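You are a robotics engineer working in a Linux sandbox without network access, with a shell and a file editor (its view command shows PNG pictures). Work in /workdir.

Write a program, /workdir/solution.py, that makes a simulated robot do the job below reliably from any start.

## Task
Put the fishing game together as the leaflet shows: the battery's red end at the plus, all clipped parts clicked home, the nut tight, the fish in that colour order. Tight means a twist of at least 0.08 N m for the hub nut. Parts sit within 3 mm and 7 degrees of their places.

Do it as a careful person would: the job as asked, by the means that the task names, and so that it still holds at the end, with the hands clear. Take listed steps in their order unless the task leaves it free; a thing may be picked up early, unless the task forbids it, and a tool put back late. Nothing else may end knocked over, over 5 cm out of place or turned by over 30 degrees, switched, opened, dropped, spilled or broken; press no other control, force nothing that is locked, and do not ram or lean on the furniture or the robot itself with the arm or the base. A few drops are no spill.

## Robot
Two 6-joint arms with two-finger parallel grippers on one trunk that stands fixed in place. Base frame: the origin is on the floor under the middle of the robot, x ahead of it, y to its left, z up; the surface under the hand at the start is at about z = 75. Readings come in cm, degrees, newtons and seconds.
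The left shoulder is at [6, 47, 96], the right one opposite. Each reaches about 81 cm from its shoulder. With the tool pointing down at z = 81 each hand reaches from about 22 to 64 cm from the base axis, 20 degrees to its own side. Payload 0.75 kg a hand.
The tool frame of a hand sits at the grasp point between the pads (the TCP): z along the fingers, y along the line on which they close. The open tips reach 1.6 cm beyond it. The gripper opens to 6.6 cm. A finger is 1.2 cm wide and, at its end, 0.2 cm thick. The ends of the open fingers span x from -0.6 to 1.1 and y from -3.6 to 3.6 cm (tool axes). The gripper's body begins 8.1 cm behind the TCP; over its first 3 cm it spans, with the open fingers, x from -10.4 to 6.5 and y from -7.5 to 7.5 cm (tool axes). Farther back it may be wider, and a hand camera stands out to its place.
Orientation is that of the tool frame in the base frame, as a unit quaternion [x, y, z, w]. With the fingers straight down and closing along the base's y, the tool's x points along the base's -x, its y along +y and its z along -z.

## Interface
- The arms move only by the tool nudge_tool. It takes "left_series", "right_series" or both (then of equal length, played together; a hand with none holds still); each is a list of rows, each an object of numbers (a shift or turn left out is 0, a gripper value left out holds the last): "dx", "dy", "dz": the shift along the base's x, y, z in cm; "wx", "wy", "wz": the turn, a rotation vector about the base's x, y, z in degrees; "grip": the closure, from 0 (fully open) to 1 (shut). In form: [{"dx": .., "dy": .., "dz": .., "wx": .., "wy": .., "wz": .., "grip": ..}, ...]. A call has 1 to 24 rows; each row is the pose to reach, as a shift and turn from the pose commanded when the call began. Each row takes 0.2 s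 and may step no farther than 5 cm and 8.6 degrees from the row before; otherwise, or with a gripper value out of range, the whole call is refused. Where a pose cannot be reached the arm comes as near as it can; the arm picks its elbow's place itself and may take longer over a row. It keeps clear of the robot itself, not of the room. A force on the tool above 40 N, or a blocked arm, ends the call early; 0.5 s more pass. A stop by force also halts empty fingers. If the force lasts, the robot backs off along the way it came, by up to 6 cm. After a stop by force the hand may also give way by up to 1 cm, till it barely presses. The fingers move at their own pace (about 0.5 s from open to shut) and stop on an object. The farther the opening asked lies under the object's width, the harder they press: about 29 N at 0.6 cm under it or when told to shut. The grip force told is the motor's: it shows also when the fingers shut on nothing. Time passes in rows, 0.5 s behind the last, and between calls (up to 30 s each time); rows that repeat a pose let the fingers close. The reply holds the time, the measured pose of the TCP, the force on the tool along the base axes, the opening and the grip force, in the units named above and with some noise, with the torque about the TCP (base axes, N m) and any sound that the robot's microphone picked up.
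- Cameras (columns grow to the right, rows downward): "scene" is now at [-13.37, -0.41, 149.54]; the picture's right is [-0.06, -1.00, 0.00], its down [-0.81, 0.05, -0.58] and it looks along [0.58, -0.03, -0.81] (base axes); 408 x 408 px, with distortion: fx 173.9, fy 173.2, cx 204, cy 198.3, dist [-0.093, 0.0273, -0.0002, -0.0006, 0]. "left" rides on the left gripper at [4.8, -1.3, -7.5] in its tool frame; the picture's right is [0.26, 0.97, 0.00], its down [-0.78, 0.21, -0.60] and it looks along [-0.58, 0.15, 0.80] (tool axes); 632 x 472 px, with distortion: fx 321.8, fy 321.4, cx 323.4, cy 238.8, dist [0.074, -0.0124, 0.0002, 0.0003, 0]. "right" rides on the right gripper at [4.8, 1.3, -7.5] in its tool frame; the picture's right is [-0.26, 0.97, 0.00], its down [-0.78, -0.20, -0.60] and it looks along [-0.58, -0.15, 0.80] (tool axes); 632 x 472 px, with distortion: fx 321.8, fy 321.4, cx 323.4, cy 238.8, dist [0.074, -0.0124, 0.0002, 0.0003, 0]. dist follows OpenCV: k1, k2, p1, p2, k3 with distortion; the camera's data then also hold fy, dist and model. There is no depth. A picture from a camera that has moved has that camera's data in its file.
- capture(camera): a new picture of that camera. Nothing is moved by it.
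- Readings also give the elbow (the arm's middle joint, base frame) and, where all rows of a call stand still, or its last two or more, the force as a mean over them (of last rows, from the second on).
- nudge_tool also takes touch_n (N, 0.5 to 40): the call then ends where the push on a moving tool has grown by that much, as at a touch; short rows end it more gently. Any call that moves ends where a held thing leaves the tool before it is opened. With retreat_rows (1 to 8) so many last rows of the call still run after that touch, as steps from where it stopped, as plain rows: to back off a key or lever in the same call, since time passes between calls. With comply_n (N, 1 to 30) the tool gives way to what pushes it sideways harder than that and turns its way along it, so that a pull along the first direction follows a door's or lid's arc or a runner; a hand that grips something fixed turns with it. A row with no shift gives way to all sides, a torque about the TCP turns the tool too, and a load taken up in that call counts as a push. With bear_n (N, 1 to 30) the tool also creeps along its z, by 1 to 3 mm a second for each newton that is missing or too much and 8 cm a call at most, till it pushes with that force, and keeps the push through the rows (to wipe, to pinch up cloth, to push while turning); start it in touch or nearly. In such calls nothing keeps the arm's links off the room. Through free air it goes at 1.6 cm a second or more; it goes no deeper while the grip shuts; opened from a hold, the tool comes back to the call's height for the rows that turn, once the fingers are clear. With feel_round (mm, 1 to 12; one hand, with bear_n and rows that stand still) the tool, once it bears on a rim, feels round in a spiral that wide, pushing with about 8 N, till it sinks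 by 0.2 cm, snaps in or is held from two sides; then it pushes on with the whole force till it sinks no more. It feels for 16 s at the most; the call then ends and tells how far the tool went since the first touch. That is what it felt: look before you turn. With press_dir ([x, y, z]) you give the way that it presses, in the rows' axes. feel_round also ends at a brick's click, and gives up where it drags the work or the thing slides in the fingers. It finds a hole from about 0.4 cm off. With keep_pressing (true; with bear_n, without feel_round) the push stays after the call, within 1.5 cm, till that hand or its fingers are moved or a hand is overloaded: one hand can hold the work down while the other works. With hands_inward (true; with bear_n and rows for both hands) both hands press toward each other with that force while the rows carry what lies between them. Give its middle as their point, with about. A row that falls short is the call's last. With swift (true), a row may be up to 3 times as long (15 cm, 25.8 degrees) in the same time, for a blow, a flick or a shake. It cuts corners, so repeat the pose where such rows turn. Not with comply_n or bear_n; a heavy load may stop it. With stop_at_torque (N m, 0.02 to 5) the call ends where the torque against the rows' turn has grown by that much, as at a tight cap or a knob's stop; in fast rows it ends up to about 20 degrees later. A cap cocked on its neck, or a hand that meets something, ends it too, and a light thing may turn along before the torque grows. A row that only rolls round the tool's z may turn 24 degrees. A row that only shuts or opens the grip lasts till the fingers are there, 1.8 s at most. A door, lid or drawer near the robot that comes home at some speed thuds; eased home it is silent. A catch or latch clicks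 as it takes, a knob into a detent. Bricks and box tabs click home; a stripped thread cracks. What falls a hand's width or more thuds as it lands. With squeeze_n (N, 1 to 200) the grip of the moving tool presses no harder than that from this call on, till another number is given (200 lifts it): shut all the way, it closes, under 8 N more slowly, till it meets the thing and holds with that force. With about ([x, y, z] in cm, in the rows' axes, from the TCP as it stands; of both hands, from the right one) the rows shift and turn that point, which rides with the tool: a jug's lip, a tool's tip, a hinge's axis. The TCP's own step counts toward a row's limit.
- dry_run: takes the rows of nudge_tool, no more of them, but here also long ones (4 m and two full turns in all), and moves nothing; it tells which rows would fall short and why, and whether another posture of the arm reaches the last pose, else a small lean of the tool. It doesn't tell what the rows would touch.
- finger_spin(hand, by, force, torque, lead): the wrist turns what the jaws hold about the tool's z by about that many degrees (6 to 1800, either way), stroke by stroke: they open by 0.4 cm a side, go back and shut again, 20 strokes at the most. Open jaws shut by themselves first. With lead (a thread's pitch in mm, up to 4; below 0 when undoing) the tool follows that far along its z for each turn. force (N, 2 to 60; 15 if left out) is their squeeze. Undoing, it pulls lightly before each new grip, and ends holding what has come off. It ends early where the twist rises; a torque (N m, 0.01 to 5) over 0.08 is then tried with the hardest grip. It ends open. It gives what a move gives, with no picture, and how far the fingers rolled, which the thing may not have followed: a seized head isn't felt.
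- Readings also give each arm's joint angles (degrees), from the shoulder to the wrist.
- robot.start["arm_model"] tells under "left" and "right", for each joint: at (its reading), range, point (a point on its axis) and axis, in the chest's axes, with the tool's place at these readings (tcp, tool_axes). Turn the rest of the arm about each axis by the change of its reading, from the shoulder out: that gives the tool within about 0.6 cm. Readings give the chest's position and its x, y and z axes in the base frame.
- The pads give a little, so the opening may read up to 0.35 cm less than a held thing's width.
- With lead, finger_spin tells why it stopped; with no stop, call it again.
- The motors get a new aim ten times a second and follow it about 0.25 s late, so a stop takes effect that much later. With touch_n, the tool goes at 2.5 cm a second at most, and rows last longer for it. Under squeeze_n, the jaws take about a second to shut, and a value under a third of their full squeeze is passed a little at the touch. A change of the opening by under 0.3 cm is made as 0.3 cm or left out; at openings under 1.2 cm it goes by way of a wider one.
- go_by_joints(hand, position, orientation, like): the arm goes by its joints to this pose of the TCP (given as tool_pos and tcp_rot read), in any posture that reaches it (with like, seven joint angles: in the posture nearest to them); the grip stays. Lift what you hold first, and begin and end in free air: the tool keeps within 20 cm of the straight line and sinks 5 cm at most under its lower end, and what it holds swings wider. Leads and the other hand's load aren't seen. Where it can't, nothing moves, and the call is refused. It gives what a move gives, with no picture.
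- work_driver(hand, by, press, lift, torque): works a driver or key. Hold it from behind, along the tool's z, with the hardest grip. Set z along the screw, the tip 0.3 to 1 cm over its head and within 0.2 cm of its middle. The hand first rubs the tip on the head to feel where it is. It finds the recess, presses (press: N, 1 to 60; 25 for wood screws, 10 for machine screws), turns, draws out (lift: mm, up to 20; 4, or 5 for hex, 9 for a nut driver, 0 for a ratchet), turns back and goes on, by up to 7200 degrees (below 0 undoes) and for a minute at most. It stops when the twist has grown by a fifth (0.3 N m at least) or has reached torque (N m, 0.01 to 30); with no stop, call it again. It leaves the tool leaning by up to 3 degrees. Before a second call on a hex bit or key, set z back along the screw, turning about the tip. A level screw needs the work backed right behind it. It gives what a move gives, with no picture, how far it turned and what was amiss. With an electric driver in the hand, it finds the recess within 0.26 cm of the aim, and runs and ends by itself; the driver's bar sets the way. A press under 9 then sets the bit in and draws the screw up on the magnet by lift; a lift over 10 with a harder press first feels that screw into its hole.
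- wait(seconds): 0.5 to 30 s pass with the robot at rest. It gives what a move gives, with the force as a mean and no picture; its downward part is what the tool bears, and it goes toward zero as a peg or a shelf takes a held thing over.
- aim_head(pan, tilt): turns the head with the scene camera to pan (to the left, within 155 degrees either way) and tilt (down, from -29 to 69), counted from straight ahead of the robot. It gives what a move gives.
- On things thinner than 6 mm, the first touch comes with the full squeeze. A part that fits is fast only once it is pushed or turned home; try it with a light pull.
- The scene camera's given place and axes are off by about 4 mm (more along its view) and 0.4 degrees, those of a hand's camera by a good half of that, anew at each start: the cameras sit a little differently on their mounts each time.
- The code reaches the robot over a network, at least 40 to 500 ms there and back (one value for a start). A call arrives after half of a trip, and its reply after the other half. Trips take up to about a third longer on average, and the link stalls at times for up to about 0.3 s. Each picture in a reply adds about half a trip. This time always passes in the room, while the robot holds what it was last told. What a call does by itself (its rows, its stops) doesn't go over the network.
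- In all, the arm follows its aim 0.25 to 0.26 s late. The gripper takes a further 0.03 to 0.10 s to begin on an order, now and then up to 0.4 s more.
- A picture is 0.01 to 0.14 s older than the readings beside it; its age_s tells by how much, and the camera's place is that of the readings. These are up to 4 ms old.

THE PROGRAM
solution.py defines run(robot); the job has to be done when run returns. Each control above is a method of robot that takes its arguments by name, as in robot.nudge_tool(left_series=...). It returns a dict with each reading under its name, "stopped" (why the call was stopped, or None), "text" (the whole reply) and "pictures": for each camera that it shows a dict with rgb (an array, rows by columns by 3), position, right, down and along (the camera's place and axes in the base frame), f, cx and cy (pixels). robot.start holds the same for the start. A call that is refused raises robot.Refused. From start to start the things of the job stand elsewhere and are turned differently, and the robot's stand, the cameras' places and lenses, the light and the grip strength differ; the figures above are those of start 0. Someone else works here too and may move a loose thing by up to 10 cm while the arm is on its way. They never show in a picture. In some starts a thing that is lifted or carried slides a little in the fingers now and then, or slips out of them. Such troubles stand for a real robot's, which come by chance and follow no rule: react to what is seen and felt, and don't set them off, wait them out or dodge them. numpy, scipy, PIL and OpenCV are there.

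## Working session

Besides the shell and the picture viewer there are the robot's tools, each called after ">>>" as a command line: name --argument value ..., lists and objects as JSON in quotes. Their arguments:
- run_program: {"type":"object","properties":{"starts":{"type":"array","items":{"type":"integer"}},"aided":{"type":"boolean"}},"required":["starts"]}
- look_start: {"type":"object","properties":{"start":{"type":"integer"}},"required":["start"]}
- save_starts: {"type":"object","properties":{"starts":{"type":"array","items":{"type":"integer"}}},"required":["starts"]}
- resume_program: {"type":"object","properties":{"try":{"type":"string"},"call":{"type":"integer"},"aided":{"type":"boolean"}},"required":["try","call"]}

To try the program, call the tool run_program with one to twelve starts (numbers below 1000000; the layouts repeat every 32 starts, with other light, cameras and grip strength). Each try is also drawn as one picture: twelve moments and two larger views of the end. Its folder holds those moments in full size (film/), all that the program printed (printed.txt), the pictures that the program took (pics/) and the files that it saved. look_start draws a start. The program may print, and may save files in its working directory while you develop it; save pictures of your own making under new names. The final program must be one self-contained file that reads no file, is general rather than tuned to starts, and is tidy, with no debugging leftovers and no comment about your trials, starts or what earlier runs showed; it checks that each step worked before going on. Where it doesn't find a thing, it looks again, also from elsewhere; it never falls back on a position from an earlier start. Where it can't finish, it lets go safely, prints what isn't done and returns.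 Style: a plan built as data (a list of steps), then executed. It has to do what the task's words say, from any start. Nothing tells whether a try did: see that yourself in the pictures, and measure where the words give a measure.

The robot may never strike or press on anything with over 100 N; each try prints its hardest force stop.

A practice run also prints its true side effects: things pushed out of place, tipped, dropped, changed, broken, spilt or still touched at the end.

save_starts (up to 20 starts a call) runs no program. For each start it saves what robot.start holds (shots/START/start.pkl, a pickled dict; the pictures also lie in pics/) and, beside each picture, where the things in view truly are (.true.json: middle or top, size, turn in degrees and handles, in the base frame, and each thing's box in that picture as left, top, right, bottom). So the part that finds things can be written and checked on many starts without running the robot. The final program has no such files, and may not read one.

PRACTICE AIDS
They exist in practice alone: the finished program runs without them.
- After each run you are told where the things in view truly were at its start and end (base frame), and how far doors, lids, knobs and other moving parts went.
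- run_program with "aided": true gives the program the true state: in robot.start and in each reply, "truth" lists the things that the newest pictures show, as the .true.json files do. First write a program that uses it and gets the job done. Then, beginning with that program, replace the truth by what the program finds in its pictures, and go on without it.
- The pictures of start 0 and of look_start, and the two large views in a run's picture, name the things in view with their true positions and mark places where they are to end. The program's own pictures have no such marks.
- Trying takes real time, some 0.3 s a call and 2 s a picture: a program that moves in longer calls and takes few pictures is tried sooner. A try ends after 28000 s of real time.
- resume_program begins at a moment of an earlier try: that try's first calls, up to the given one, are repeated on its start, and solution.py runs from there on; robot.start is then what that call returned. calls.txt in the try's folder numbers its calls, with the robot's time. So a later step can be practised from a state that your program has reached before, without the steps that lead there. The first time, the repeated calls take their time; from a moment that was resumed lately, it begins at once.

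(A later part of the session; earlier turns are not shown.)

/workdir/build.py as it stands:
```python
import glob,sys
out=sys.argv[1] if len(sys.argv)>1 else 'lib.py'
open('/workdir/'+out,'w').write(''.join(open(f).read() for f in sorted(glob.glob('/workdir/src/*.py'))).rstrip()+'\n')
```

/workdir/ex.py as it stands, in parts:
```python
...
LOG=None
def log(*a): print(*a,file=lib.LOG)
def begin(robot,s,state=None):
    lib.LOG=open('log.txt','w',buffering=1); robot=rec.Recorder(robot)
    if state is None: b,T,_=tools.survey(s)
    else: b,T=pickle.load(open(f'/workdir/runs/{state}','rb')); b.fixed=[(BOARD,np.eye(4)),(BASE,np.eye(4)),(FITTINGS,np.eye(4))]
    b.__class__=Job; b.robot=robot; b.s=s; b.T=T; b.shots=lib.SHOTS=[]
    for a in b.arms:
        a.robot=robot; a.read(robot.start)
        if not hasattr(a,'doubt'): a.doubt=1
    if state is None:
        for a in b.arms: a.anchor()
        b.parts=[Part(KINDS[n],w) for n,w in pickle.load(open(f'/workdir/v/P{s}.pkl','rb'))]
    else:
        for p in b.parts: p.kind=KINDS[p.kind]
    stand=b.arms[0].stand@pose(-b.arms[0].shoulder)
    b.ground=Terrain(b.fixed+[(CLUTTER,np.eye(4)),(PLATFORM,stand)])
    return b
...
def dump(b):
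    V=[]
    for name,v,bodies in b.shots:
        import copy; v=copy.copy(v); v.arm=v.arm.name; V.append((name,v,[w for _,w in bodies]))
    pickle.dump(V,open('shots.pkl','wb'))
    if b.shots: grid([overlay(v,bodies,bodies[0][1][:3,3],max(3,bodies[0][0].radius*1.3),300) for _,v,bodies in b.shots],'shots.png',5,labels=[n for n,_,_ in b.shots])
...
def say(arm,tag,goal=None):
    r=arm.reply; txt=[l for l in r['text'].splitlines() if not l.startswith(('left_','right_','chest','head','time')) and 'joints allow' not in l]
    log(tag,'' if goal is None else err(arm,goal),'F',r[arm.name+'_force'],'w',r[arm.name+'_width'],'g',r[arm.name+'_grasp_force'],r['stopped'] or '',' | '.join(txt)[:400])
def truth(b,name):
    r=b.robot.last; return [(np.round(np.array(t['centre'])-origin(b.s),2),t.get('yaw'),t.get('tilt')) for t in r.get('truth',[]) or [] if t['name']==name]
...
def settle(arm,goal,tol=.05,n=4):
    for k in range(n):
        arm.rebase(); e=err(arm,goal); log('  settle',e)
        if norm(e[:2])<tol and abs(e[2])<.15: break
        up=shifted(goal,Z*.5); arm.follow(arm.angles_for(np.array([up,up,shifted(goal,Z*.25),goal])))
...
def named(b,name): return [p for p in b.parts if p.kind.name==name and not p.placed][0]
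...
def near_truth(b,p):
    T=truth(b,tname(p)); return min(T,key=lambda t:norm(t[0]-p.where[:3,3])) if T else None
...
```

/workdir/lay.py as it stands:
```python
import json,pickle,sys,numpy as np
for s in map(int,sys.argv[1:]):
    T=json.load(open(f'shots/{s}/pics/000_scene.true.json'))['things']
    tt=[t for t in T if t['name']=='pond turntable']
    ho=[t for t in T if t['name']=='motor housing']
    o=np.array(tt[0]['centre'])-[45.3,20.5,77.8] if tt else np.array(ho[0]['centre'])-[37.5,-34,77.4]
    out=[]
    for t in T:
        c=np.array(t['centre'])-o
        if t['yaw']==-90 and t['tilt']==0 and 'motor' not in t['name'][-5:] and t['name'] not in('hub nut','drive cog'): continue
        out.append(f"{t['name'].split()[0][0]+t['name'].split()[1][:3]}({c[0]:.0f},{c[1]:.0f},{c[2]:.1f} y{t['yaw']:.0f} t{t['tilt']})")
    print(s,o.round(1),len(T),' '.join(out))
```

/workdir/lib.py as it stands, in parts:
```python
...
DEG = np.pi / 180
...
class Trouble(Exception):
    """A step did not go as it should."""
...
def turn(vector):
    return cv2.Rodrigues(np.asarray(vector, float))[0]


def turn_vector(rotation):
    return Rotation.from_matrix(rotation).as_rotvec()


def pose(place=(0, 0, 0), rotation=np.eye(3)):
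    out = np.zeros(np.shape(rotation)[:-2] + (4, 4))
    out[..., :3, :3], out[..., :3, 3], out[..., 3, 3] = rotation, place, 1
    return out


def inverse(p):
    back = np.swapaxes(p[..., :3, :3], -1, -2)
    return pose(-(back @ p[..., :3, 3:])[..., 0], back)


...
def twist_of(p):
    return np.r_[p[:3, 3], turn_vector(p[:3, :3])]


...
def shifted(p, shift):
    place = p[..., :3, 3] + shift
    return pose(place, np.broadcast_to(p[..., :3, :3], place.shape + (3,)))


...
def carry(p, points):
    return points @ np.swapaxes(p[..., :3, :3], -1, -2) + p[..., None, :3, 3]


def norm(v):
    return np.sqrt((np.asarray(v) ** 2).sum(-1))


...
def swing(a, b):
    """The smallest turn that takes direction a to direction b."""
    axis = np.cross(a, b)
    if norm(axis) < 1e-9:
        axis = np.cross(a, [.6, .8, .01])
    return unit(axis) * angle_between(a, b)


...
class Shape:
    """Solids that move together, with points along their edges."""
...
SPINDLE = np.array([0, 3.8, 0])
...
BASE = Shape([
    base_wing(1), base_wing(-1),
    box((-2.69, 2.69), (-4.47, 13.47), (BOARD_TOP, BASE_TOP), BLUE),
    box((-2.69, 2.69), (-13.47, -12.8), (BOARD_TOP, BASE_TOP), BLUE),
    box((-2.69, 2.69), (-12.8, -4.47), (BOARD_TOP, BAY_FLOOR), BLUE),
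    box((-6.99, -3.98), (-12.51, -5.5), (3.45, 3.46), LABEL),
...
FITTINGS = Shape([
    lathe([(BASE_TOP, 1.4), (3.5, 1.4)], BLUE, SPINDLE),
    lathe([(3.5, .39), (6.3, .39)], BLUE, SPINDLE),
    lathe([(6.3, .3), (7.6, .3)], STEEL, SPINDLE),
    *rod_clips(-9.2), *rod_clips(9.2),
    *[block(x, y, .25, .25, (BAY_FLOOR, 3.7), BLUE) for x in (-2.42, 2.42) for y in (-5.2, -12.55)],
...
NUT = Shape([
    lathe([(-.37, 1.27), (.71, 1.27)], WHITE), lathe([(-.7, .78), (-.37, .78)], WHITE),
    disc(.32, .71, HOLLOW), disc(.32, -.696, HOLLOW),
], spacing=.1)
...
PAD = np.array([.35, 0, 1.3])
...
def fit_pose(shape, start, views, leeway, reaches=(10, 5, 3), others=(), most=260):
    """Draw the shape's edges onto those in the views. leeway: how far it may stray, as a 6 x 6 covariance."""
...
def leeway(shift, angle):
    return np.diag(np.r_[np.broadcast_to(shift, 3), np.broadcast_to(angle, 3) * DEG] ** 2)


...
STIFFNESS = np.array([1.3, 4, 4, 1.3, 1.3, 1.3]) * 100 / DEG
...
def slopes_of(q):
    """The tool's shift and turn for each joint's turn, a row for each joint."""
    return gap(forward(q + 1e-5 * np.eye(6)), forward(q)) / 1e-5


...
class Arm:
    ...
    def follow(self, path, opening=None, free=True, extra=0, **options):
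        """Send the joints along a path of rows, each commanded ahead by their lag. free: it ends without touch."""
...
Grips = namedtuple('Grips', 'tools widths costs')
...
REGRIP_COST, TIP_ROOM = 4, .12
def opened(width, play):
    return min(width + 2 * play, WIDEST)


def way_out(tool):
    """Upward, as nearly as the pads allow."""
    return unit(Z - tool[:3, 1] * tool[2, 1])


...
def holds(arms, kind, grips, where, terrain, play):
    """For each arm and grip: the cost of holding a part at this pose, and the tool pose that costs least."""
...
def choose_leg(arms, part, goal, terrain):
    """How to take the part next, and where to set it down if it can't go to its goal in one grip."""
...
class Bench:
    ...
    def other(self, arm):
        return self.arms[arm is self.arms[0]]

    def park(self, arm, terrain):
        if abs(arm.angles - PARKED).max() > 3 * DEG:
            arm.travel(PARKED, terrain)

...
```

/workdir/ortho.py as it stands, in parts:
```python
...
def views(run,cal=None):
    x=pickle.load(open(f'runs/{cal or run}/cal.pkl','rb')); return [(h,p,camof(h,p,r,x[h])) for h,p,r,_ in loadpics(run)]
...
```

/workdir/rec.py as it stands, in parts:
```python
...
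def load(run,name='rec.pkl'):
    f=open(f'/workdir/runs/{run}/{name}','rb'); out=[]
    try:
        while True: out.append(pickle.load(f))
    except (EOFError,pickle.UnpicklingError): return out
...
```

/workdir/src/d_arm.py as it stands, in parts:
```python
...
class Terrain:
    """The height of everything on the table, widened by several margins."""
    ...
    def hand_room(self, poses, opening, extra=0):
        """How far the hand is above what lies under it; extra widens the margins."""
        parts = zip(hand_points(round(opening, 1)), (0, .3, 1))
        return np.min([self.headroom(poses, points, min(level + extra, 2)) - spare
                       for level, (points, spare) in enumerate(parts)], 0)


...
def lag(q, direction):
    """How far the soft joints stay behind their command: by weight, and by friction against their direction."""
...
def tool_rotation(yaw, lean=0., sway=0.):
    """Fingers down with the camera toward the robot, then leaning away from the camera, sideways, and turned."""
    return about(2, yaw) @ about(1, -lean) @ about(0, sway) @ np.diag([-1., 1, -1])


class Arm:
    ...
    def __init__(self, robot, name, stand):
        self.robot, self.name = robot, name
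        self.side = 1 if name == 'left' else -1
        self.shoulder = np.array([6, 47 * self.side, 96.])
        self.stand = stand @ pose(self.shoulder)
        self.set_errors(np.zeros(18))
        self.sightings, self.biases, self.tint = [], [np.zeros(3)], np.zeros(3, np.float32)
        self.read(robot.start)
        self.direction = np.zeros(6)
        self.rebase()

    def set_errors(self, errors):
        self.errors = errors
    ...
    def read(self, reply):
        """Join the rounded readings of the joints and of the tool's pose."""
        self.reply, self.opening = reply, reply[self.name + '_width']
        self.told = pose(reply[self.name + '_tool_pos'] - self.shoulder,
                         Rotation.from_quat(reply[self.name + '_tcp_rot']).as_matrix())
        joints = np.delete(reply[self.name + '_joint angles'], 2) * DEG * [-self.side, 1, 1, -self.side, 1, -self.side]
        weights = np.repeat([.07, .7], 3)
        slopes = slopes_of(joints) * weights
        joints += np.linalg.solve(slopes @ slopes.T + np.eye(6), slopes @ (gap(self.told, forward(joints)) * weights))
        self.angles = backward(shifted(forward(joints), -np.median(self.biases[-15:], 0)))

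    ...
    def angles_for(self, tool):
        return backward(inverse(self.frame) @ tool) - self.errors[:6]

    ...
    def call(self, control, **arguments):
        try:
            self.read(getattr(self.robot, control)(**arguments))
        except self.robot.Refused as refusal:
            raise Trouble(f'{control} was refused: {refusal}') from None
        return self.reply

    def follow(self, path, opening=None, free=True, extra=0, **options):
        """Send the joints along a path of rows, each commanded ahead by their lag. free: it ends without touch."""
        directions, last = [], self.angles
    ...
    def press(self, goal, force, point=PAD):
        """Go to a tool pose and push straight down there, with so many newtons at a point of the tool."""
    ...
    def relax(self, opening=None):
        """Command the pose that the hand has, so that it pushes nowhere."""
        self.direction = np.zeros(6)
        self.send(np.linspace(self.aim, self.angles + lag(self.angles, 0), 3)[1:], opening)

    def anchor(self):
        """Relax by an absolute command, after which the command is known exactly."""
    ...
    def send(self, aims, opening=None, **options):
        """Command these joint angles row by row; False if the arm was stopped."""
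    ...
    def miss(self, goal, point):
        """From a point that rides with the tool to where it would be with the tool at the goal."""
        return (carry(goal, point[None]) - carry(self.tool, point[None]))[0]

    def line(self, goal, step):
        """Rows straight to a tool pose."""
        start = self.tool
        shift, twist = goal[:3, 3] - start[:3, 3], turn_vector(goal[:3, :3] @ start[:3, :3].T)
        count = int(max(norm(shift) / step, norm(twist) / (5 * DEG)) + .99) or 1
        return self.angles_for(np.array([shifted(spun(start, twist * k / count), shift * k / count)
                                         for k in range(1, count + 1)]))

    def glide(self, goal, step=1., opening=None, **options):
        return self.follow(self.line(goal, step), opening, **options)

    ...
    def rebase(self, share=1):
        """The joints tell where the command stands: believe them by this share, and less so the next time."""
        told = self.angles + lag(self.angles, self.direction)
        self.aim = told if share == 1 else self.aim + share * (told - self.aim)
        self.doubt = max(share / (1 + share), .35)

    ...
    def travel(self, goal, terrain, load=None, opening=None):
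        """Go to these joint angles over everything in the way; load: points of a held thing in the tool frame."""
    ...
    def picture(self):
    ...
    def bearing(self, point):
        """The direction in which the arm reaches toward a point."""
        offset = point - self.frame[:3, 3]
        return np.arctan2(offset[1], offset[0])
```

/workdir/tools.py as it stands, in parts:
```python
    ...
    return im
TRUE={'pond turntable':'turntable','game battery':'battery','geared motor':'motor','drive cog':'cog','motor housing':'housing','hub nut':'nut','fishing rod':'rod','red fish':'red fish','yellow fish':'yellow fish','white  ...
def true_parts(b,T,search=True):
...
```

```bash
cd /workdir && ls runs start0/pics shots/0/pics v | head -120; python3 lay.py $(seq 0 21)
```

```text
runs:
002_start1
003_start0
005_start0
006_start0
006_start10
006_start12
007_start0
008_start0
008_start10
009_start0
010_start0
011_start0
012_start0
012_start3
013_start1
013_start10
013_start13
013_start15
013_start16
013_start18
013_start2
013_start20
013_start4
013_start5
013_start7
013_start8
014_start10
015_start10
016_start10
017_start10
018_start10
019_start10
020_start10
021_start10
022_start10
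023_start10

shots/0/pics:
000_left.json
000_left.png
000_left.true.json
000_right.json
000_right.png
000_right.true.json
000_scene.json
000_scene.png
000_scene.true.json

start0/pics:
000_left.json
000_left.png
000_right.json
000_right.png
000_scene.json
000_scene.png

v:
P1.pkl
P10.pkl
P13.pkl
P15.pkl
P16.pkl
P18.pkl
P2.pkl
P20.pkl
P4.pkl
P5.pkl
P7.pkl
P8.pkl
S1.pkl
S10.pkl
S13.pkl
S15.pkl
S16.pkl
S18.pkl
S2.pkl
S20.pkl
S4.pkl
S5.pkl
S7.pkl
S8.pkl
V11.pkl
VB.pkl
Wi.pkl
a.png
b.png
lagrows.pkl
mask.png
paints.pkl
0 [0. 0. 0.] 16 yfis(35,-23,78.1 y-68 t0) wfis(61,-31,76.7 y-10 t180) yfis(56,-38,76.7 y159 t0) gmot(49,-42,76.7 y105 t140) dcog(30,33,75.6 y120 t0)
1 [ 0. 15.  0.] 16 rfis(43,-38,78.1 y-83 t0) yfis(52,-38,78.1 y-172 t0) gmot(38,-24,77.7 y-90 t0) dcog(30,24,77.0 y46 t0) hnut(25,9,76.1 y73 t36)
2 [10.  0.  0.] 16 rfis(58,-24,76.2 y-98 t88) yfis(58,-39,76.7 y-179 t0) gmot(28,-16,77.5 y65 t90) dcog(30,36,75.6 y23 t0) hnut(33,13,77.1 y-150 t0)
3 [15. -5.  0.] 16 yfis(38,-22,78.1 y-23 t0) yfis(54,-38,78.1 y29 t0) gmot(27,-18,77.5 y-155 t90) hnut(28,11,77.1 y-139 t0)
4 [10.  5.  0.] 16 yfis(48,-39,78.1 y-121 t0) yfis(58,-39,76.7 y110 t0) gmot(37,-25,77.5 y6 t90) hnut(25,11,76.1 y-150 t38)
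5 [ 5. 10.  0.] 16 yfis(42,-22,78.1 y-153 t0) rfis(58,-23,76.2 y27 t88) yfis(57,-38,76.7 y-104 t0) gmot(38,-24,77.7 y-90 t0) hnut(25,6,76.3 y156 t56)
6 [0. 5. 0.] 16 yfis(50,-39,78.1 y-89 t0) gmot(38,-26,77.5 y54 t90) dcog(28,28,77.0 y-172 t0) hnut(30,12,77.1 y11 t0)
7 [10.  5.  0.] 16 yfis(43,-22,78.1 y70 t0) wfis(36,-26,78.1 y-170 t0) yfis(58,-36,76.2 y-83 t88) wfis(48,-21,78.1 y-5 t0) gmot(40,-43,77.0 y104 t22) dcog(30,34,75.6 y-153 t0) hnut(29,16,77.1 y-179 t0)
8 [10. 10.  0.] 16 rfis(39,-34,78.1 y156 t0) yfis(56,-38,76.7 y0 t0) gmot(28,-13,77.5 y-98 t90) dcog(36,32,75.6 y172 t0) mhou(43,-42,76.7 y-165 t14) hnut(27,11,77.1 y27 t0)
9 [5. 5. 0.] 16 gmot(37,-42,76.6 y-42 t109) dcog(30,24,77.0 y21 t0) hnut(33,16,77.1 y-53 t0)
10 [-5.  0.  0.] 16 yfis(61,-37,76.7 y167 t180) gmot(48,-44,76.3 y178 t0) dcog(28,28,77.0 y-131 t0) hnut(34,13,77.1 y-124 t0)
11 [0. 0. 0.] 16 yfis(43,-21,78.1 y-26 t0) wfis(35,-27,78.1 y-4 t0) gmot(27,-3,77.5 y-132 t90) dcog(44,32,75.6 y-119 t0) hnut(26,6,77.1 y-152 t0)
12 [0. 0. 0.] 16 yfis(57,-38,76.7 y-134 t0) gmot(38,-24,77.7 y-90 t0) dcog(39,32,75.6 y168 t0) hnut(25,18,76.2 y-24 t54)
13 [ 2.  24.1  0. ] 16 ptur(45,20,77.8 y-1 t0) wfis(53,-38,78.1 y-130 t0) yfis(56,-48,76.7 y-80 t0) gmot(32,-52,76.1 y-17 t90) dcog(35,26,75.6 y-74 t0) hnut(30,3,77.1 y60 t0)
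14 [5. 5. 0.] 16 yfis(57,-36,76.7 y177 t0) gmot(35,-24,77.5 y-86 t90) dcog(31,29,77.0 y82 t0) hnut(32,16,77.1 y-21 t0)
15 [ 0. -5.  0.] 16 yfis(64,-36,76.2 y-61 t78) gmot(47,-44,76.3 y172 t0) dcog(34,30,77.0 y112 t0) hnut(32,17,77.1 y86 t0)
16 [5. 5. 0.] 16 yfis(48,-38,78.1 y-98 t0) yfis(55,-38,78.1 y136 t0) gmot(28,1,77.5 y88 t90) dcog(29,24,77.0 y162 t0) mhou(39,-42,76.9 y-6 t17) hnut(25,16,76.3 y87 t61)
17 [10. 10.  0.] 16 yfis(42,-21,78.1 y-34 t0) yfis(48,-38,78.1 y95 t0) yfis(64,-36,76.2 y100 t78) gmot(38,-24,77.7 y-90 t0) dcog(28,26,77.0 y-100 t0) hnut(30,12,77.1 y-7 t0)
18 [-5. 10.  0.] 16 yfis(65,-35,76.2 y-85 t78) gmot(36,-25,77.5 y-106 t90) dcog(34,25,77.0 y-11 t0) hnut(27,6,77.1 y105 t0)
19 [5. 5. 0.] 16 yfis(56,-37,76.7 y109 t0) gmot(26,-7,77.5 y138 t90) dcog(33,23,77.0 y-12 t0) hnut(27,11,77.1 y127 t0)
20 [ 0. 10.  0.] 16 gmot(38,-24,77.7 y-90 t0) dcog(46,34,75.8 y-173 t131) hnut(26,10,77.1 y-105 t0)
21 [5. 5. 0.] 16 yfis(41,-22,78.1 y152 t0) yfis(59,-38,76.7 y60 t0) gmot(28,-17,77.5 y79 t90) dcog(27,27,77.0 y-142 t0) hnut(27,12,77.1 y123 t0)
```

View /workdir/start0/pics/000_scene.png

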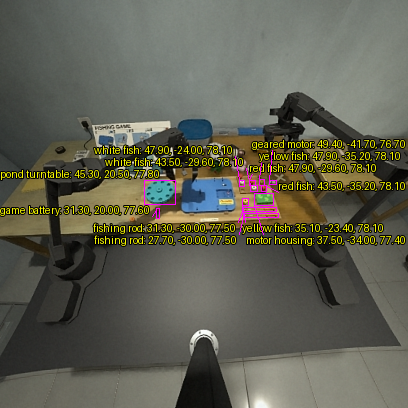

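```bash
cd /workdir && cat runs/023_start10/log.txt | grep -v settle | cut -c1-170 | head -70; ls runs/023_start10
```

```text
leg motor right cost 0.0 0.0 tilt 1 None
  refit motor 0.64 [-0.01  0.03  0.01] [  7.22 -38.78   1.36]
  at part [-0.12 -0.08 -0.1 ]
  width 2.08
  tool for [0.]
  in hand 0.53 [ 0.05  0.02  0.   -0.02 -0.01 -0.01]
PROBE off [0.2 0. ] hover [ 0.13 -0.02  0.57] then [ 0.13 -0.05  0.38] short 0.38 [-5.3, -7.2, 9.3]
PROBE off [0.  0.2] hover [0.08 0.17 0.6 ] then [0.1  0.18 0.41] short 0.41 [3.0, 0.9, 9.0]
PROBE off [-0.1 -0.1] hover [-0.14 -0.09  0.58] then [-0.07 -0.01  0.12] short 0.12 [0.9, 0.0, 4.0]
PROBE off [0 0] hover [0.04 0.   0.63] then [0.13 0.02 0.35] short 0.35 [-0.6, -3.2, 8.5]
press part [ 0.19 -6.79  3.66] F [-0.7, -1.9, 34.0] w 2.08 t 165.0  
relax part [ 0.13 -6.82  3.7 ] F [-3.8, -5.0, 0.0] w 2.08 t 166.3  
  refit motor 0.44 [ 0.01  0.   -0.02] [ 0.14 -6.82  3.68]
truth (array([ 0.1, -6.8,  3.6]), -84.0, 11)
leg cog left cost 1.2 4.3 tilt 19 None
  refit cog 0.29 [0.03 0.12 0.  ] [-13.69  32.81   2.  ]
  at part [ 0.03 -0.03 -0.11]
  width 2.13
  tool for [2.]
  in hand 0.41 [-0.11  0.01 -0.02 -0.01  0.01 -0.08]
PROBE off [0.1 0. ] hover [0.09 0.05 1.08] then [ 0.21 -0.05  1.04] short 0.57 [-7.0, 11.1, 6.6]
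     truth [(array([ 0.2, -5.4,  5.5]), -46.0, 1)]
PROBE off [0.  0.1] hover [-0.02  0.05  1.03] then [0.06 0.01 1.03] short 0.56 [-4.3, 5.8, 6.4]
     truth [(array([ 0.1, -5.4,  5.5]), -47.0, 1)]
PROBE off [-0.1  0. ] hover [-0.13 -0.03  1.14] then [-0.01 -0.25  1.02] short 0.55 [2.2, -4.2, 6.7]
     truth [(array([ 0. , -5.6,  5.5]), -45.0, 5)]
PROBE off [ 0.  -0.1] hover [-0.   -0.08  1.2 ] then [-0.04 -0.11  0.7 ] short 0.23 [-6.8, 15.6, 4.3]
     truth [(array([-0.1, -5.5,  5.1]), -45.0, 6)]
PROBE off [0.2 0. ] hover [ 0.22 -0.17  1.3 ] then [ 0.32 -0.32  0.89] short 0.42 [3.7, -9.6, 8.3]
     truth [(array([ 0.3, -5.7,  5.4]), -42.0, 10)]
PROBE off [0.  0.2] hover [-0.27  0.33  1.11] then [0.1  0.06 1.02] short 0.55 [-7.4, 13.9, 4.2]
     truth [(array([ 0.1, -5.3,  5.5]), -42.0, 10)]
PROBE off [-0.2  0. ] hover [-0.15  0.03  1.15] then [-0.01 -0.09  0.99] short 0.52 [-1.4, 3.4, 5.4]
     truth [(array([ 0. , -5.4,  5.5]), -42.0, 10)]
PROBE off [ 0.  -0.2] hover [ 0.   -0.16  1.15] then [ 0.17 -0.23  0.87] short 0.4 [-8.2, 17.1, 5.1]
     truth [(array([ 0.1, -5.6,  5.3]), -42.0, 11)]
PROBE off [0 0] hover [-0.   -0.1   1.16] then [ 0.02 -0.05  0.6 ] short 0.13 [1.0, -1.9, 2.8]
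     truth [(array([ 0. , -5.4,  5. ]), -42.0, 11)]
press part [ 0.06 -5.3   4.24] F [0.6, -3.3, 26.8] w 2.08 t 263.9  heard: snap, snap
relax part [ 0.01 -5.35  4.26] F [7.2, -15.9, -0.5] w 2.08 t 265.1  
  refit cog 0.16 [ 0.03 -0.2  -0.  ] [ 0.04 -5.55  4.26]
truth (array([ 0. , -5.3,  4.4]), -40.0, 0)
leg turntable left cost 0.0 0.0 tilt 0 None
  refit turntable 0.82 [-0.04  0.01  0.01] [ 3.94 25.53  2.76]
  at part [-0.01  0.09 -0.13]
  width 3.05
  tool for [0.]
  in hand 0.73 [-0.   -0.   -0.02  0.   -0.    0.  ]
PROBE off [0.15 0.  ] hover [ 0.18 -0.03  4.34] then [ 0.26 -0.08  4.06] short 0.36 [4.5, -7.2, 9.4]
PROBE off [0.   0.25] hover [0.01 0.22 4.36] then [-0.03  0.23  3.69] short -0.01 [-6.3, 9.3, 0.3]
PROBE off [0 0] hover [-0.02 -0.    4.32] then [ 0.04 -0.04  3.82] short 0.12 [-0.2, -1.6, 1.7]
h 3.2 part [0.1  3.9  8.04] F [1.1, -3.6, 2.0] w 3.05 t 306.3  
h 2.7 part [0.02 3.75 7.76] F [1.4, -1.1, 2.2] w 3.05 t 307.4  
h 2.2 part [-0.03  3.78  7.13] F [0.5, -0.9, 1.3] w 3.05 t 308.8  
h 1.5 part [-0.07  3.9   6.34] F [-4.9, 6.9, 1.1] w 3.05 t 310.2  
h 1 part [0.02 3.77 6.04] F [-6.5, 9.7, 0.0] w 3.05 t 311.4  
h 0.5 part [0.05 3.79 5.55] F [0.5, -1.3, 1.5] w 3.05 t 312.8  
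h 0 part [0.07 3.75 5.17] F [-0.5, -1.3, 2.8] w 3.05 t 314.2  
press part [0.03 3.82 4.95] F [-8.1, 11.8, 6.2] w 3.05 t 316.0  
  refit turntable 0.76 [-0.03 -0.09  0.  ] [0.01 3.73 4.96]
truth (array([0. , 3.7, 5. ]), -90.0, 0)
leg nut left cost 0.0 0.0 tilt 0 None
  refit nut 0.77 [-0.01  0.05  0.02] [-7.72 17.65  2.14]
  at part [ 0.02 -0.07 -0.1 ]
  width 2.48
  tool for [0.]
  in hand 0.69 [ 0.03 -0.01 -0.   -0.01  0.02 -0.  ]
PROBE off [0.1 0. ] hover [0.06 0.02 1.64] then [0.11 0.01 1.06] short 0.16 [0.6, -1.5, 2.7]
     truth [(array([0.1, 3.8, 7.9]), -90.0, 1)]
PROBE off [0.  0.1] hover [0.   0.08 1.63] then [0.   0.07 1.05] short 0.15 [0.0, -0.6, 1.9]
calls.txt
film
film.png
log.txt
pics
printed.txt
rec.pkl
shots.pkl
shots.png
solution.py
```

```bash
cd /workdir && python3 - <<'E'
import re
s=open('src/d_arm.py').read()
s=s.replace("""        self.direction = np.zeros(6)
        self.send(np.linspace(self.aim, self.angles + lag(self.angles, 0), 3)[1:], opening)
""","""        self.direction = np.zeros(6)
        easy = self.angles + lag(self.angles, 0)
        self.send(np.linspace(self.aim, easy, 3 + int(abs(easy - self.aim).max() / (2 * DEG)))[1:], opening)
""")
s=s.replace("""            raise Trouble(f'{control} was refused: {refusal}') from None
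        return self.reply
""","""            raise Trouble(f'{control} was refused: {refusal}') from None
        self.clicks += sum(line.count('snap') + line.count('click') for line in self.reply['text'].splitlines()
                           if line.startswith('heard'))
        return self.reply
""")
s=s.replace("""        self.read(robot.start)
        self.direction = np.zeros(6)
        self.rebase()
""","""        self.read(robot.start)
        self.clicks = 0
        self.anchor()
""")
open('src/d_arm.py','w').write(s)
E
cat > src/g_job.py <<'E'
# ---------------------------------------------------------------- taking and carrying

FIXTURE = Shape(BASE.solids + FITTINGS.solids, spacing=.2)
OFFSETS = np.stack(np.meshgrid(*[np.arange(-.5, .51, .025)] * 2, [0], indexing='ij'), -1)[:, :, 0]


class Job(Bench):
    def terrain(self, without=None):
        return Terrain([part.body for part in self.parts if part is not without], self.ground)

    def around(self, part):
        """What may hide the part or lie behind it."""
        return self.fixed + [other.body for other in self.parts
                             if other is not part and norm(other.where[:3, 3] - part.where[:3, 3]) < 14]

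    def refit(self, part, views, shift=.4, reaches=(14, 7, 4, 3)):
        """Fit a part at rest anew: it may have slid or turned, but hardly risen or tilted."""
        spread = leeway([shift, shift, .04], [1, 1, .1 if part.kind.round and abs(part.where[2, 2]) > .99 else 6])
        fit = fit_pose(part.kind.shape, part.where, views, spread, reaches, self.around(part))
        print('  refit', part.kind.name, round(fit.score, 2), (fit.where - part.where)[:3, 3].round(2), fit.where[:3, 3].round(2), file=LOG)
        SHOTS.append(('refit', views[-1], [(part.kind.shape, fit.where)]))
        return fit

    def take(self, part, leg):
        """Grip the part and lift it."""
        arm, out = leg.arm, way_out(leg.tool)
        self.park(self.other(arm), self.terrain())
        terrain = self.terrain(part)
        play = next((p for p in (1, .7) if terrain.hand_room(leg.tool, opened(leg.width, p), 1) > TIP_ROOM), .4)
        arm.travel(arm.angles_for(shifted(leg.tool, 4 * out)), self.terrain(), opening=opened(leg.width, play))
        where = self.refit(part, [arm.picture()]).where
        tool, part.where = where @ inverse(part.where) @ leg.tool, where
        arm.settle(shifted(tool, 2 * out), PAD, .2)
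        arm.glide(tool, .5, free=False)
        print('  at part', arm.miss(tool, PAD).round(2), file=LOG)
        arm.grip(0)
        print('  width', arm.opening, file=LOG)
        arm.held = inverse(arm.tool) @ part.where
        arm.held[1, 3] -= (arm.held @ inverse(part.where) @ tool @ np.r_[PAD, 1])[1]
        arm.load, arm.width = part, leg.width
        arm.glide(shifted(arm.tool, 2.5 * out))

    def inspect(self, arm):
        """Look how the part sits in the hand and where the base is."""
        view, part, tool = arm.picture(), arm.load, arm.tool
        axes = np.kron(np.eye(2), tool[:3, :3])
        spread = axes @ leeway([.15, .04, .06], [2, 5, 2]) @ axes.T
        part.where = tool @ arm.held
        fit = fit_pose(part.kind.shape, part.where, [view], spread, (16, 8, 4, 3), self.around(part))
        print('  in hand', round(fit.score, 2), twist_of(inverse(tool) @ fit.where @ inverse(arm.held)).round(2), file=LOG)
        part.where, arm.held = fit.where, inverse(tool) @ fit.where
        base = fit_pose(FIXTURE, np.eye(4), [view], leeway([.15, .15, .01], [.02, .02, .5]), (12, 6, 3),
                        [other.body for other in self.parts if norm(other.where[:2, 3]) < 16], 500)
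        print('  base', round(base.score, 2), (carry(base.where, part.where[None, :3, 3])[0] - part.where[:3, 3]).round(2), round(twist_of(base.where)[5] / DEG, 2), file=LOG)
        SHOTS.append(('in hand', view, [(part.kind.shape, fit.where), (FIXTURE, base.where)]))
        return view

    def aligned(self, arm, tool, goal):
        """The tool pose near this one that puts the held part at the goal."""
        where = tool @ arm.held
        twist = swing(where[:3, 2], goal[:3, 2]) if arm.load.kind.round else turn_vector(goal[:3, :3] @ where[:3, :3].T)
        return pose(goal[:3, 3], turn(twist) @ where[:3, :3]) @ inverse(arm.held)

    def bring(self, arm, goal, height):
        """Carry the part to this height over its goal. Returns the tool pose that would put it there."""
        part = arm.load
        terrain = self.terrain(part)
        grip = Grips(inverse(arm.held)[None], np.array([arm.width]), 0)
        cost, tools = holds([arm], part.kind, grip, goal, terrain, .25)
        print('  tool for', cost.round(1), file=LOG)
        arm.travel(arm.angles_for(shifted(tools[0], height * Z)), terrain, carry(arm.held, part.kind.points))
        return tools[0]

    def let_go(self, arm):
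        arm.relax()
        part, arm.load = arm.load, None
        part.where = arm.tool @ arm.held
        arm.grip(opened(arm.width, .3))
        arm.glide(shifted(arm.tool, 4 * way_out(arm.tool)))

    def set_down(self, arm, stop):
        part, tool = arm.load, self.bring(arm, stop, 2.3)
        self.inspect(arm)
        tool = self.aligned(arm, tool, stop)
        arm.settle(shifted(tool, .8 * Z), arm.held[:3, 3], .2)
        arm.glide(shifted(tool, -.1 * Z), .3, free=False)
        self.let_go(arm)
        part.where = pose(np.r_[part.where[:2, 3], stop[2, 3]], stop[:3, :3])
        part.where = self.refit(part, [arm.picture()]).where

    def fetch(self, part, goal):
        """Take the part in a grip that suits its goal, setting it down on the way if need be."""
        for _ in range(5):
            leg = choose_leg(self.arms, part, goal, self.terrain(part))
            self.take(part, leg)
            if leg.stop is None:
                return leg.arm
            self.set_down(leg.arm, leg.stop)
        raise Trouble(f'the {part.kind.name} does not come to lie as needed')

    def insert(self, arm, goal, rim, force):
        """Feel the held part into its opening, whose rim it would meet so far above its goal, and push it home."""
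        tool = self.bring(arm, goal, rim + 1.8)
        chances = np.exp(-.5 * (norm(OFFSETS) / .06) ** 2) + .03 * np.exp(-.5 * (norm(OFFSETS) / .18) ** 2)
        for attempt in range(14):
            self.inspect(arm)
            tool, middle = self.aligned(arm, tool, goal), arm.held[:3, 3]
            offset = OFFSETS.reshape(-1, 3)[cv2.GaussianBlur(chances, (0, 0), 2.5).argmax()]
            arm.settle(shifted(tool, offset + (rim + .3) * Z), middle, .08)
            above = -arm.miss(tool, middle)
            arm.glide(shifted(tool, offset + (rim - .45) * Z), .25, free=False)
            below = -arm.miss(tool, middle)
            print('  TAP', attempt, offset[:2].round(2), above.round(2), below.round(2), 'rim', rim, arm.reply[arm.name + '_force'], file=LOG)
            if below[2] < rim - .2 or force > 20 and (rim < .2 or attempt % 4 == 3):
                clicks = arm.clicks
                arm.press(shifted(tool, below * [1, 1, 0]), force, middle)
                below = -arm.miss(tool, middle)
                print('  PRESS', below.round(2), arm.clicks - clicks, arm.reply[arm.name + '_force'], file=LOG)
                if arm.clicks > clicks if force > 20 else below[2] < .3:
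                    return
                arm.relax()
            chances *= 1 - .7 * np.exp(-(norm((OFFSETS - above) * [1, 1, 0]) / .08) ** 4)
            arm.glide(shifted(tool, (rim + 1.2) * Z))
        raise Trouble(f'the {arm.load.kind.name} does not go in')
E
python3 build.py && python3 - <<'E'
s=open('/workdir/ex.py').read()
s=s.replace("        if not hasattr(a,'doubt'): a.doubt=1\n","        a.doubt=1; a.clicks=0; a.load=None\n")
s+='''
def put(b,name,goal,rim,force,go=True):
    p=named(b,name); log('=====',name,b.robot.time); arm=b.fetch(p,goal); b.insert(arm,goal,rim,force)
    if go:
        b.let_go(arm); log('  at',p.where[:3,3].round(2)); p.where=pose(goal[:3,3],p.where[:3,:3] if p.kind.round else goal[:3,:3]); p.where=b.refit(p,[arm.picture()]).where; log('  truth',near_truth(b,p)); p.placed=True
    return arm,p
'''
open('/workdir/ex.py','w').write(s)
E
cat > solution.py <<'E'
import sys; sys.path.insert(0,'/workdir')
from ex import *
def run(robot):
    b=begin(robot,10); R,L=b.arms
    try:
        put(b,'turntable',pose((0,3.8,4.95)),4.05,5)
        arm,p=put(b,'nut',pose((0,3.8,7.7)),.6,3)
        tool=pose((0,3.8,7.7+.15+1.3),tool_rotation(arm.bearing(SPINDLE)))
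        arm.settle(shifted(tool,Z),0*Z,.06); arm.glide(tool,.3); say(arm,'at',tool)
        for k in range(8):
            r=arm.call('finger_spin',hand=arm.name,by=720,force=10,torque=.12,lead=1); say(arm,'spin'); log(r[arm.name+'_torque'],r['time'],r[arm.name+'_joint angles'],arm.tool[:3,3].round(2))
            v=arm.picture(); log('     truth',truth(b,'hub nut'),truth(b,'pond turntable')); b.shots.append(('spin',v,[(NUT,pose((0,3.8,7)))]))
    finally: dump(b)
E
```

```text
(no output)
```

>>> resume_program --try "013_start10" --call 57 --aided true

```text
start 10: the program ran to its end; ended at 591 s after 52 calls; force stops 0; side effects: fishing nut is still touched; picture: runs/024_start10/film.png
truly, at the start (base frame, cm): pond turntable middle [40.3, 20.5, 77.8], turned -90.0 degrees; red fish middle [42.9, -29.6, 78.1], turned -90.0 degrees; yellow fish middle [38.5, -24.0, 78.1], turned -90.0 degrees; white fish middle [47.3, -29.6, 78.1], turned -90.0 degrees; red fish middle [38.5, -35.2, 78.1], turned -90.0 degrees; yellow fish middle [42.9, -35.2, 78.1], turned -90.0 degrees; white fish middle [38.5, -29.6, 78.1], turned -90.0 degrees; red fish middle [47.3, -24.0, 78.1], turned -90.0 degrees; yellow fish middle [55.8, -37.2, 76.7], turned 167.0 degrees; white fish middle [42.9, -24.0, 78.1], turned -90.0 degrees; game battery middle [26.3, 20.0, 77.6], turned -90.0 degrees; geared motor middle [43.5, -43.8, 76.3], turned 178.0 degrees; drive cog middle [22.6, 27.7, 77.0], turned -131.0 degrees; motor housing middle [32.5, -34.0, 77.4], turned -90.0 degrees; hub nut middle [28.6, 12.6, 77.1], turned -124.0 degrees; fishing rod middle [26.3, -30.0, 77.5], turned -90.0 degrees
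truly, at the end (base frame, cm): pond turntable middle [36.3, -1.2, 80.0], turned 22.0 degrees; red fish middle [42.9, -29.6, 78.1], turned -90.0 degrees; yellow fish middle [38.5, -24.0, 78.1], turned -90.0 degrees; white fish middle [47.3, -29.6, 78.1], turned -90.0 degrees; red fish middle [38.5, -35.2, 78.1], turned -90.0 degrees; yellow fish middle [42.9, -35.2, 78.1], turned -90.0 degrees; white fish middle [38.5, -29.6, 78.1], turned -90.0 degrees; red fish middle [47.3, -24.0, 78.1], turned -90.0 degrees; yellow fish middle [55.8, -37.2, 76.7], turned 167.0 degrees; white fish middle [42.9, -24.0, 78.1], turned -90.0 degrees; game battery middle [26.3, 20.0, 77.6], turned -90.0 degrees; geared motor middle [43.5, -43.8, 76.3], turned 178.0 degrees; drive cog middle [22.6, 27.7, 77.0], turned -131.0 degrees; motor housing middle [32.5, -34.0, 77.4], turned -90.0 degrees; hub nut middle [36.3, -1.2, 82.7], turned 131.0 degrees; fishing rod middle [26.3, -30.0, 77.5], turned -90.0 degrees
```

```bash
cd /workdir && cat runs/024_start10/log.txt | grep -v settle | cut -c1-420
```

```text
===== turntable 114.2
leg turntable left cost 0.0 0.0 tilt 0 None
  refit turntable 0.82 [-0.02  0.02 -0.01] [ 3.96 25.53  2.75]
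  at part [-0.05  0.02 -0.1 ]
  width 3.05
  tool for [0.]
  in hand 0.73 [ 0.07  0.01  0.01 -0.   -0.    0.01]
  base 0.53 [0.02 0.   0.  ] 0.11
  TAP 0 [0. 0.] [0.03 0.07 4.36] [0.04 0.08 3.59] rim 4.05 [1.6, -0.7, 2.4]
  PRESS [ 0.03  0.08 -0.04] 0 [1.0, -1.4, 9.8]
  at [-0.    3.85  4.92]
  refit turntable 0.77 [-0.03  0.01 -0.  ] [-0.03  3.81  4.95]
  truth (array([0. , 3.8, 5. ]), -90.0, 0)
===== nut 139.7
leg nut left cost 0.0 0.0 tilt 0 None
  refit nut 0.75 [-0.04  0.04  0.02] [-7.75 17.64  2.14]
  at part [-0.05  0.04 -0.02]
  width 2.51
  tool for [0.]
  in hand 0.71 [-0.06 -0.02  0.01 -0.03  0.02 -0.  ]
  base 0.71 [-0.02  0.05  0.  ] 0.1
  TAP 0 [0. 0.] [ 0.02 -0.06  0.98] [-0.02 -0.    0.23] rim 0.6 [0.7, -1.6, 3.0]
  PRESS [0.01 0.06 0.02] 0 [4.3, -7.8, -2.2]
  at [0.   3.86 7.72]
  refit nut 0.73 [0.02 0.04 0.02] [0.02 3.84 7.72]
  truth (array([0. , 3.8, 7.7]), -91.0, 0)
at [ 0.01  0.01  0.1  -0.09  0.01  0.08] F [1.3, -0.9, 2.8] w 3.19 g 0.0  
spin  F [-2.4, 1.7, 0.8] w 6.56 g 0.0 the twist at the wrist rose to the torque asked for fingers rolled: 127.0 | strokes: 6 | stopped: the twist at the wrist rose to the torque asked for
[0.04, 0.04, 0.09] 268.7 [58.4, 54.6, 0.0, 47.9, -1.7, 77.9, -165.7] [0.02 3.74 7.36]
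     truth [(array([0. , 3.8, 7.7]), 144.0, 0)] [(array([0. , 3.7, 5. ]), -110.0, 0)]
spin  F [4.9, -7.3, -1.1] w 3.16 g 8.9 the arm has no room for the strokes fingers rolled: 3.0 | strokes: 3 | stopped: the arm has no room for the strokes
[0.02, 0.04, 0.11] 297.8 [58.9, 54.4, 0.0, 49.3, -2.8, 76.9, -175.2] [-0.19  3.92  6.81]
     truth [(array([0. , 3.8, 7.7]), 144.0, 0)] [(array([-0.1,  3.8,  5. ]), -111.0, 0)]
spin  F [4.5, -9.9, -0.5] w 3.13 g 9.0 the arm has no room for the strokes fingers rolled: 3.0 | strokes: 3 | stopped: the arm has no room for the strokes
[0.02, 0.08, 0.02] 324.5 [59.3, 53.9, 0.0, 50.3, -4.2, 76.1, -175.2] [-0.2   3.99  6.83]
     truth [(array([0. , 3.8, 7.7]), 144.0, 0)] [(array([0. , 3.8, 5. ]), -129.0, 1)]
spin  F [2.9, -3.3, 0.8] w 3.13 g 8.6 the arm has no room for the strokes fingers rolled: 3.0 | strokes: 3 | stopped: the arm has no room for the strokes
[0.01, 0.07, 0.13] 352.2 [59.6, 53.7, 0.0, 50.3, -4.4, 76.9, -155.3] [-0.44  4.05  7.06]
     truth [(array([0. , 3.8, 7.7]), 144.0, 0)] [(array([0. , 3.8, 5. ]), -141.0, 0)]
spin  F [1.2, -1.8, -0.2] w 4.81 g 0.1 the twist at the wrist rose to the torque asked for fingers rolled: 1.0 | strokes: 2 | stopped: the twist at the wrist rose to the torque asked for
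[-0.11, 0.0, 0.09] 379.8 [59.5, 53.4, 0.0, 51.2, -5.7, 75.2, -175.3] [0.15 4.15 6.89]
     truth [(array([0. , 3.8, 7.7]), 144.0, 0)] [(array([0. , 3.7, 5. ]), -150.0, 1)]
spin  F [-6.4, 10.9, 0.4] w 6.59 g 0.0  fingers rolled: 130.0 | strokes: 3
[-0.03, -0.06, 0.07] 445.7 [59.7, 53.7, 0.0, 49.8, -5.1, 76.4, -156.0] [-0.16  3.78  7.3 ]
     truth [(array([0. , 3.8, 7.7]), 144.0, 0)] [(array([-0.1,  3.8,  5. ]), 97.0, 0)]
spin  F [2.4, -3.5, 2.0] w 6.59 g 0.1  fingers rolled: 32.0 | strokes: 2
[0.03, 0.09, 0.0] 511.3 [59.5, 54.3, 0.0, 49.3, -4.9, 75.5, -147.5] [0.2  3.49 7.02]
     truth [(array([0. , 3.8, 7.7]), 144.0, 0)] [(array([0. , 3.7, 5. ]), 56.0, 0)]
spin  F [1.4, -1.5, 2.6] w 2.48 g 8.7 the arm has no room for the strokes fingers rolled: 23.0 | strokes: 3 | stopped: the arm has no room for the strokes
[0.15, -0.02, -0.06] 590.5 [59.7, 53.0, 0.0, 49.1, -5.7, 76.8, -146.3] [0.21 3.58 8.39]
     truth [(array([0. , 3.8, 7.7]), 131.0, 0)] [(array([0. , 3.8, 5. ]), 22.0, 0)]
```

View /workdir/runs/024_start10/shots.png

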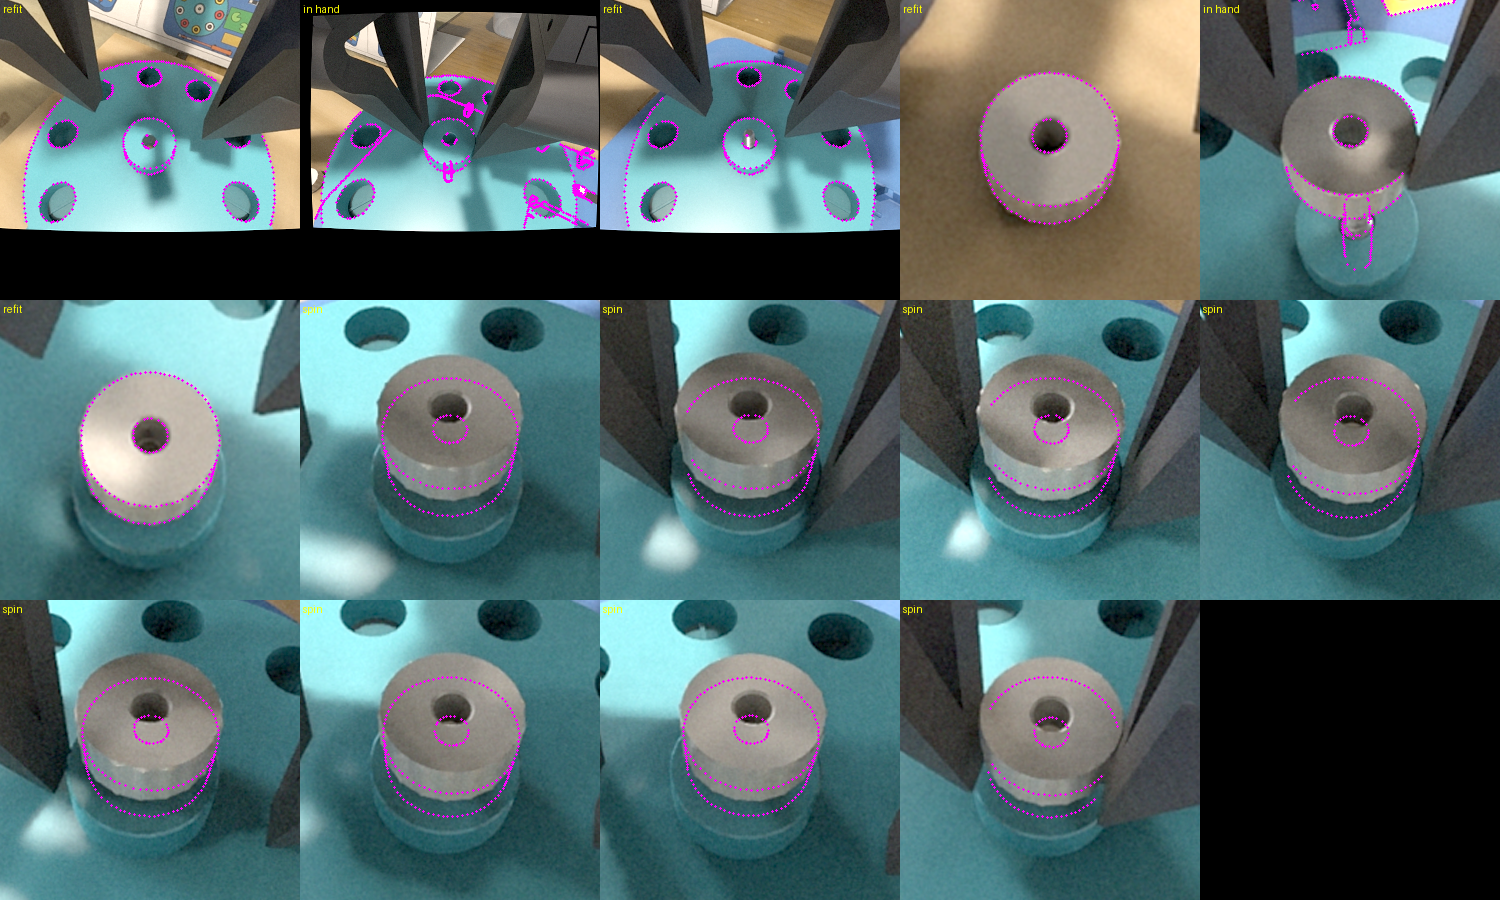

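```bash
cd /workdir && cat > solution.py <<'E'
import sys; sys.path.insert(0,'/workdir')
from ex import *
def run(robot):
    b=begin(robot,10); R,L=b.arms
    try:
        put(b,'turntable',pose((0,3.8,4.95)),4.05,5)
        arm,p=put(b,'nut',pose((0,3.8,7.7)),.6,3); z=7.7
        def tools(z,yaws): return pose((0,3.8,z+.2+1.3),tool_rotation(yaws))
        ys=arm.bearing(SPINDLE)+np.radians(np.arange(150,-151,-7.5)); q=arm.angles_for(tools(z,ys)); log(np.degrees(q[[0,-1]]))
        arm.glide(tools(z+1,ys[:1])[0],opening=3.6); done=0
        for k in range(16):
            T=tools(z,ys); arm.settle(T[0],1.3*Z,.1); sq=[6,6,8,12,20,200][done]
            arm.grip(0,squeeze_n=sq); say(arm,f'grip {sq}',T[0])
            arm.press(T[0],3,1.3*Z)
            sl=slopes_of(q[0]); extra=3*(-sl[:,:3]@arm.frame[2,:3])/STIFFNESS
            for part in (T[1:21],T[21:]):
                arm.follow(arm.angles_for(part),free=False,extra=extra); say(arm,' turned',part[-1]); log('    torque',arm.reply[arm.name+'_torque'],round(np.array(arm.reply[arm.name+'_torque'])@arm.told[:3,2],2),arm.reply['time'])
            arm.relax(); arm.grip(3.6); v=arm.picture(); t=truth(b,'hub nut'); log('     truth',t,truth(b,'pond turntable'))
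            f=fit_pose(NUT,pose((0,3.8,z)),[v],leeway([.03,.03,.2],[.5,.5,.1]),(8,4,3),b.around(p)); log('   seen',f.where[:3,3].round(2),round(f.score,2)); b.shots.append(('spin',v,[(NUT,f.where)]))
            if z-f.where[2,3]<.03 and k>1: done+=1
            if done>5: break
            z=f.where[2,3]
            arm.follow(arm.angles_for(tools(z+.6,ys[::-1])))
        arm.glide(shifted(arm.tool,4*Z))
    finally: dump(b)
E
```

```text
(no output)
```

>>> resume_program --try "013_start10" --call 57 --aided true

```text
start 10: the program crashed; ended at 238 s after 75 calls; force stops 0; side effects: none; picture: runs/025_start10/film.png
truly, at the start (base frame, cm): pond turntable middle [40.3, 20.5, 77.8], turned -90.0 degrees; red fish middle [42.9, -29.6, 78.1], turned -90.0 degrees; yellow fish middle [38.5, -24.0, 78.1], turned -90.0 degrees; white fish middle [47.3, -29.6, 78.1], turned -90.0 degrees; red fish middle [38.5, -35.2, 78.1], turned -90.0 degrees; yellow fish middle [42.9, -35.2, 78.1], turned -90.0 degrees; white fish middle [38.5, -29.6, 78.1], turned -90.0 degrees; red fish middle [47.3, -24.0, 78.1], turned -90.0 degrees; yellow fish middle [55.8, -37.2, 76.7], turned 167.0 degrees; white fish middle [42.9, -24.0, 78.1], turned -90.0 degrees; game battery middle [26.3, 20.0, 77.6], turned -90.0 degrees; geared motor middle [43.5, -43.8, 76.3], turned 178.0 degrees; drive cog middle [22.6, 27.7, 77.0], turned -131.0 degrees; motor housing middle [32.5, -34.0, 77.4], turned -90.0 degrees; hub nut middle [28.6, 12.6, 77.1], turned -124.0 degrees; fishing rod middle [26.3, -30.0, 77.5], turned -90.0 degrees
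truly, at the end (base frame, cm): pond turntable middle [36.3, -1.3, 80.0], turned -90.0 degrees; red fish middle [42.9, -29.6, 78.1], turned -90.0 degrees; yellow fish middle [38.5, -24.0, 78.1], turned -90.0 degrees; white fish middle [47.3, -29.6, 78.1], turned -90.0 degrees; red fish middle [38.5, -35.2, 78.1], turned -90.0 degrees; yellow fish middle [42.9, -35.2, 78.1], turned -90.0 degrees; white fish middle [38.5, -29.6, 78.1], turned -90.0 degrees; red fish middle [47.3, -24.0, 78.1], turned -90.0 degrees; yellow fish middle [55.8, -37.2, 76.7], turned 167.0 degrees; white fish middle [42.9, -24.0, 78.1], turned -90.0 degrees; game battery middle [26.3, 20.0, 77.6], turned -90.0 degrees; geared motor middle [43.5, -43.8, 76.3], turned 178.0 degrees; drive cog middle [22.6, 27.7, 77.0], turned -131.0 degrees; motor housing middle [32.5, -34.0, 77.4], turned -90.0 degrees; hub nut middle [36.3, -1.2, 82.7], turned -91.0 degrees; fishing rod middle [26.3, -30.0, 77.5], turned -90.0 degrees
Traceback (most recent call last):
  File "solution.py", line 12, in run
    T=tools(z,ys); arm.settle(T[0],1.3*Z,.1); sq=[6,6,8,12,20,200][done]
                   ~~~~~~~~~~^^^^^^^^^^^^^^^
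  File "/workdir/lib.py", line 724, in settle
    self.follow(np.r_[above, self.angles_for(shifted(goal, np.outer([.5, .25, 0], Z)))] if attempt else self.line(goal, .5))
    ~~~~~~~~~~~^^^^^^^^^^^^^^^^^^^^^^^^^^^^^^^^^^^^^^^^^^^^^^^^^^^^^^^^^^^^^^^^^^^^^^^^^^^^^^^^^^^^^^^^^^^^^^^^^^^^^^^^^^^^^
  File "/workdir/lib.py", line 650, in follow
    arrived = self.send(path + lag(path, np.array(directions)) + extra, opening, **options)
  File "/workdir/lib.py", line 688, in send
    self.call('nudge_tool', **{self.name + '_series': rows}, **options)
    ~~~~~~~~~^^^^^^^^^^^^^^^^^^^^^^^^^^^^^^^^^^^^^^^^^^^^^^^^^^^^^^^^^^
  File "/workdir/lib.py", line 637, in call
    raise Trouble(f'{control} was refused: {refusal}') from None
lib.Trouble: nudge_tool was refused: row 1 steps farther than a row can; nothing moved
```

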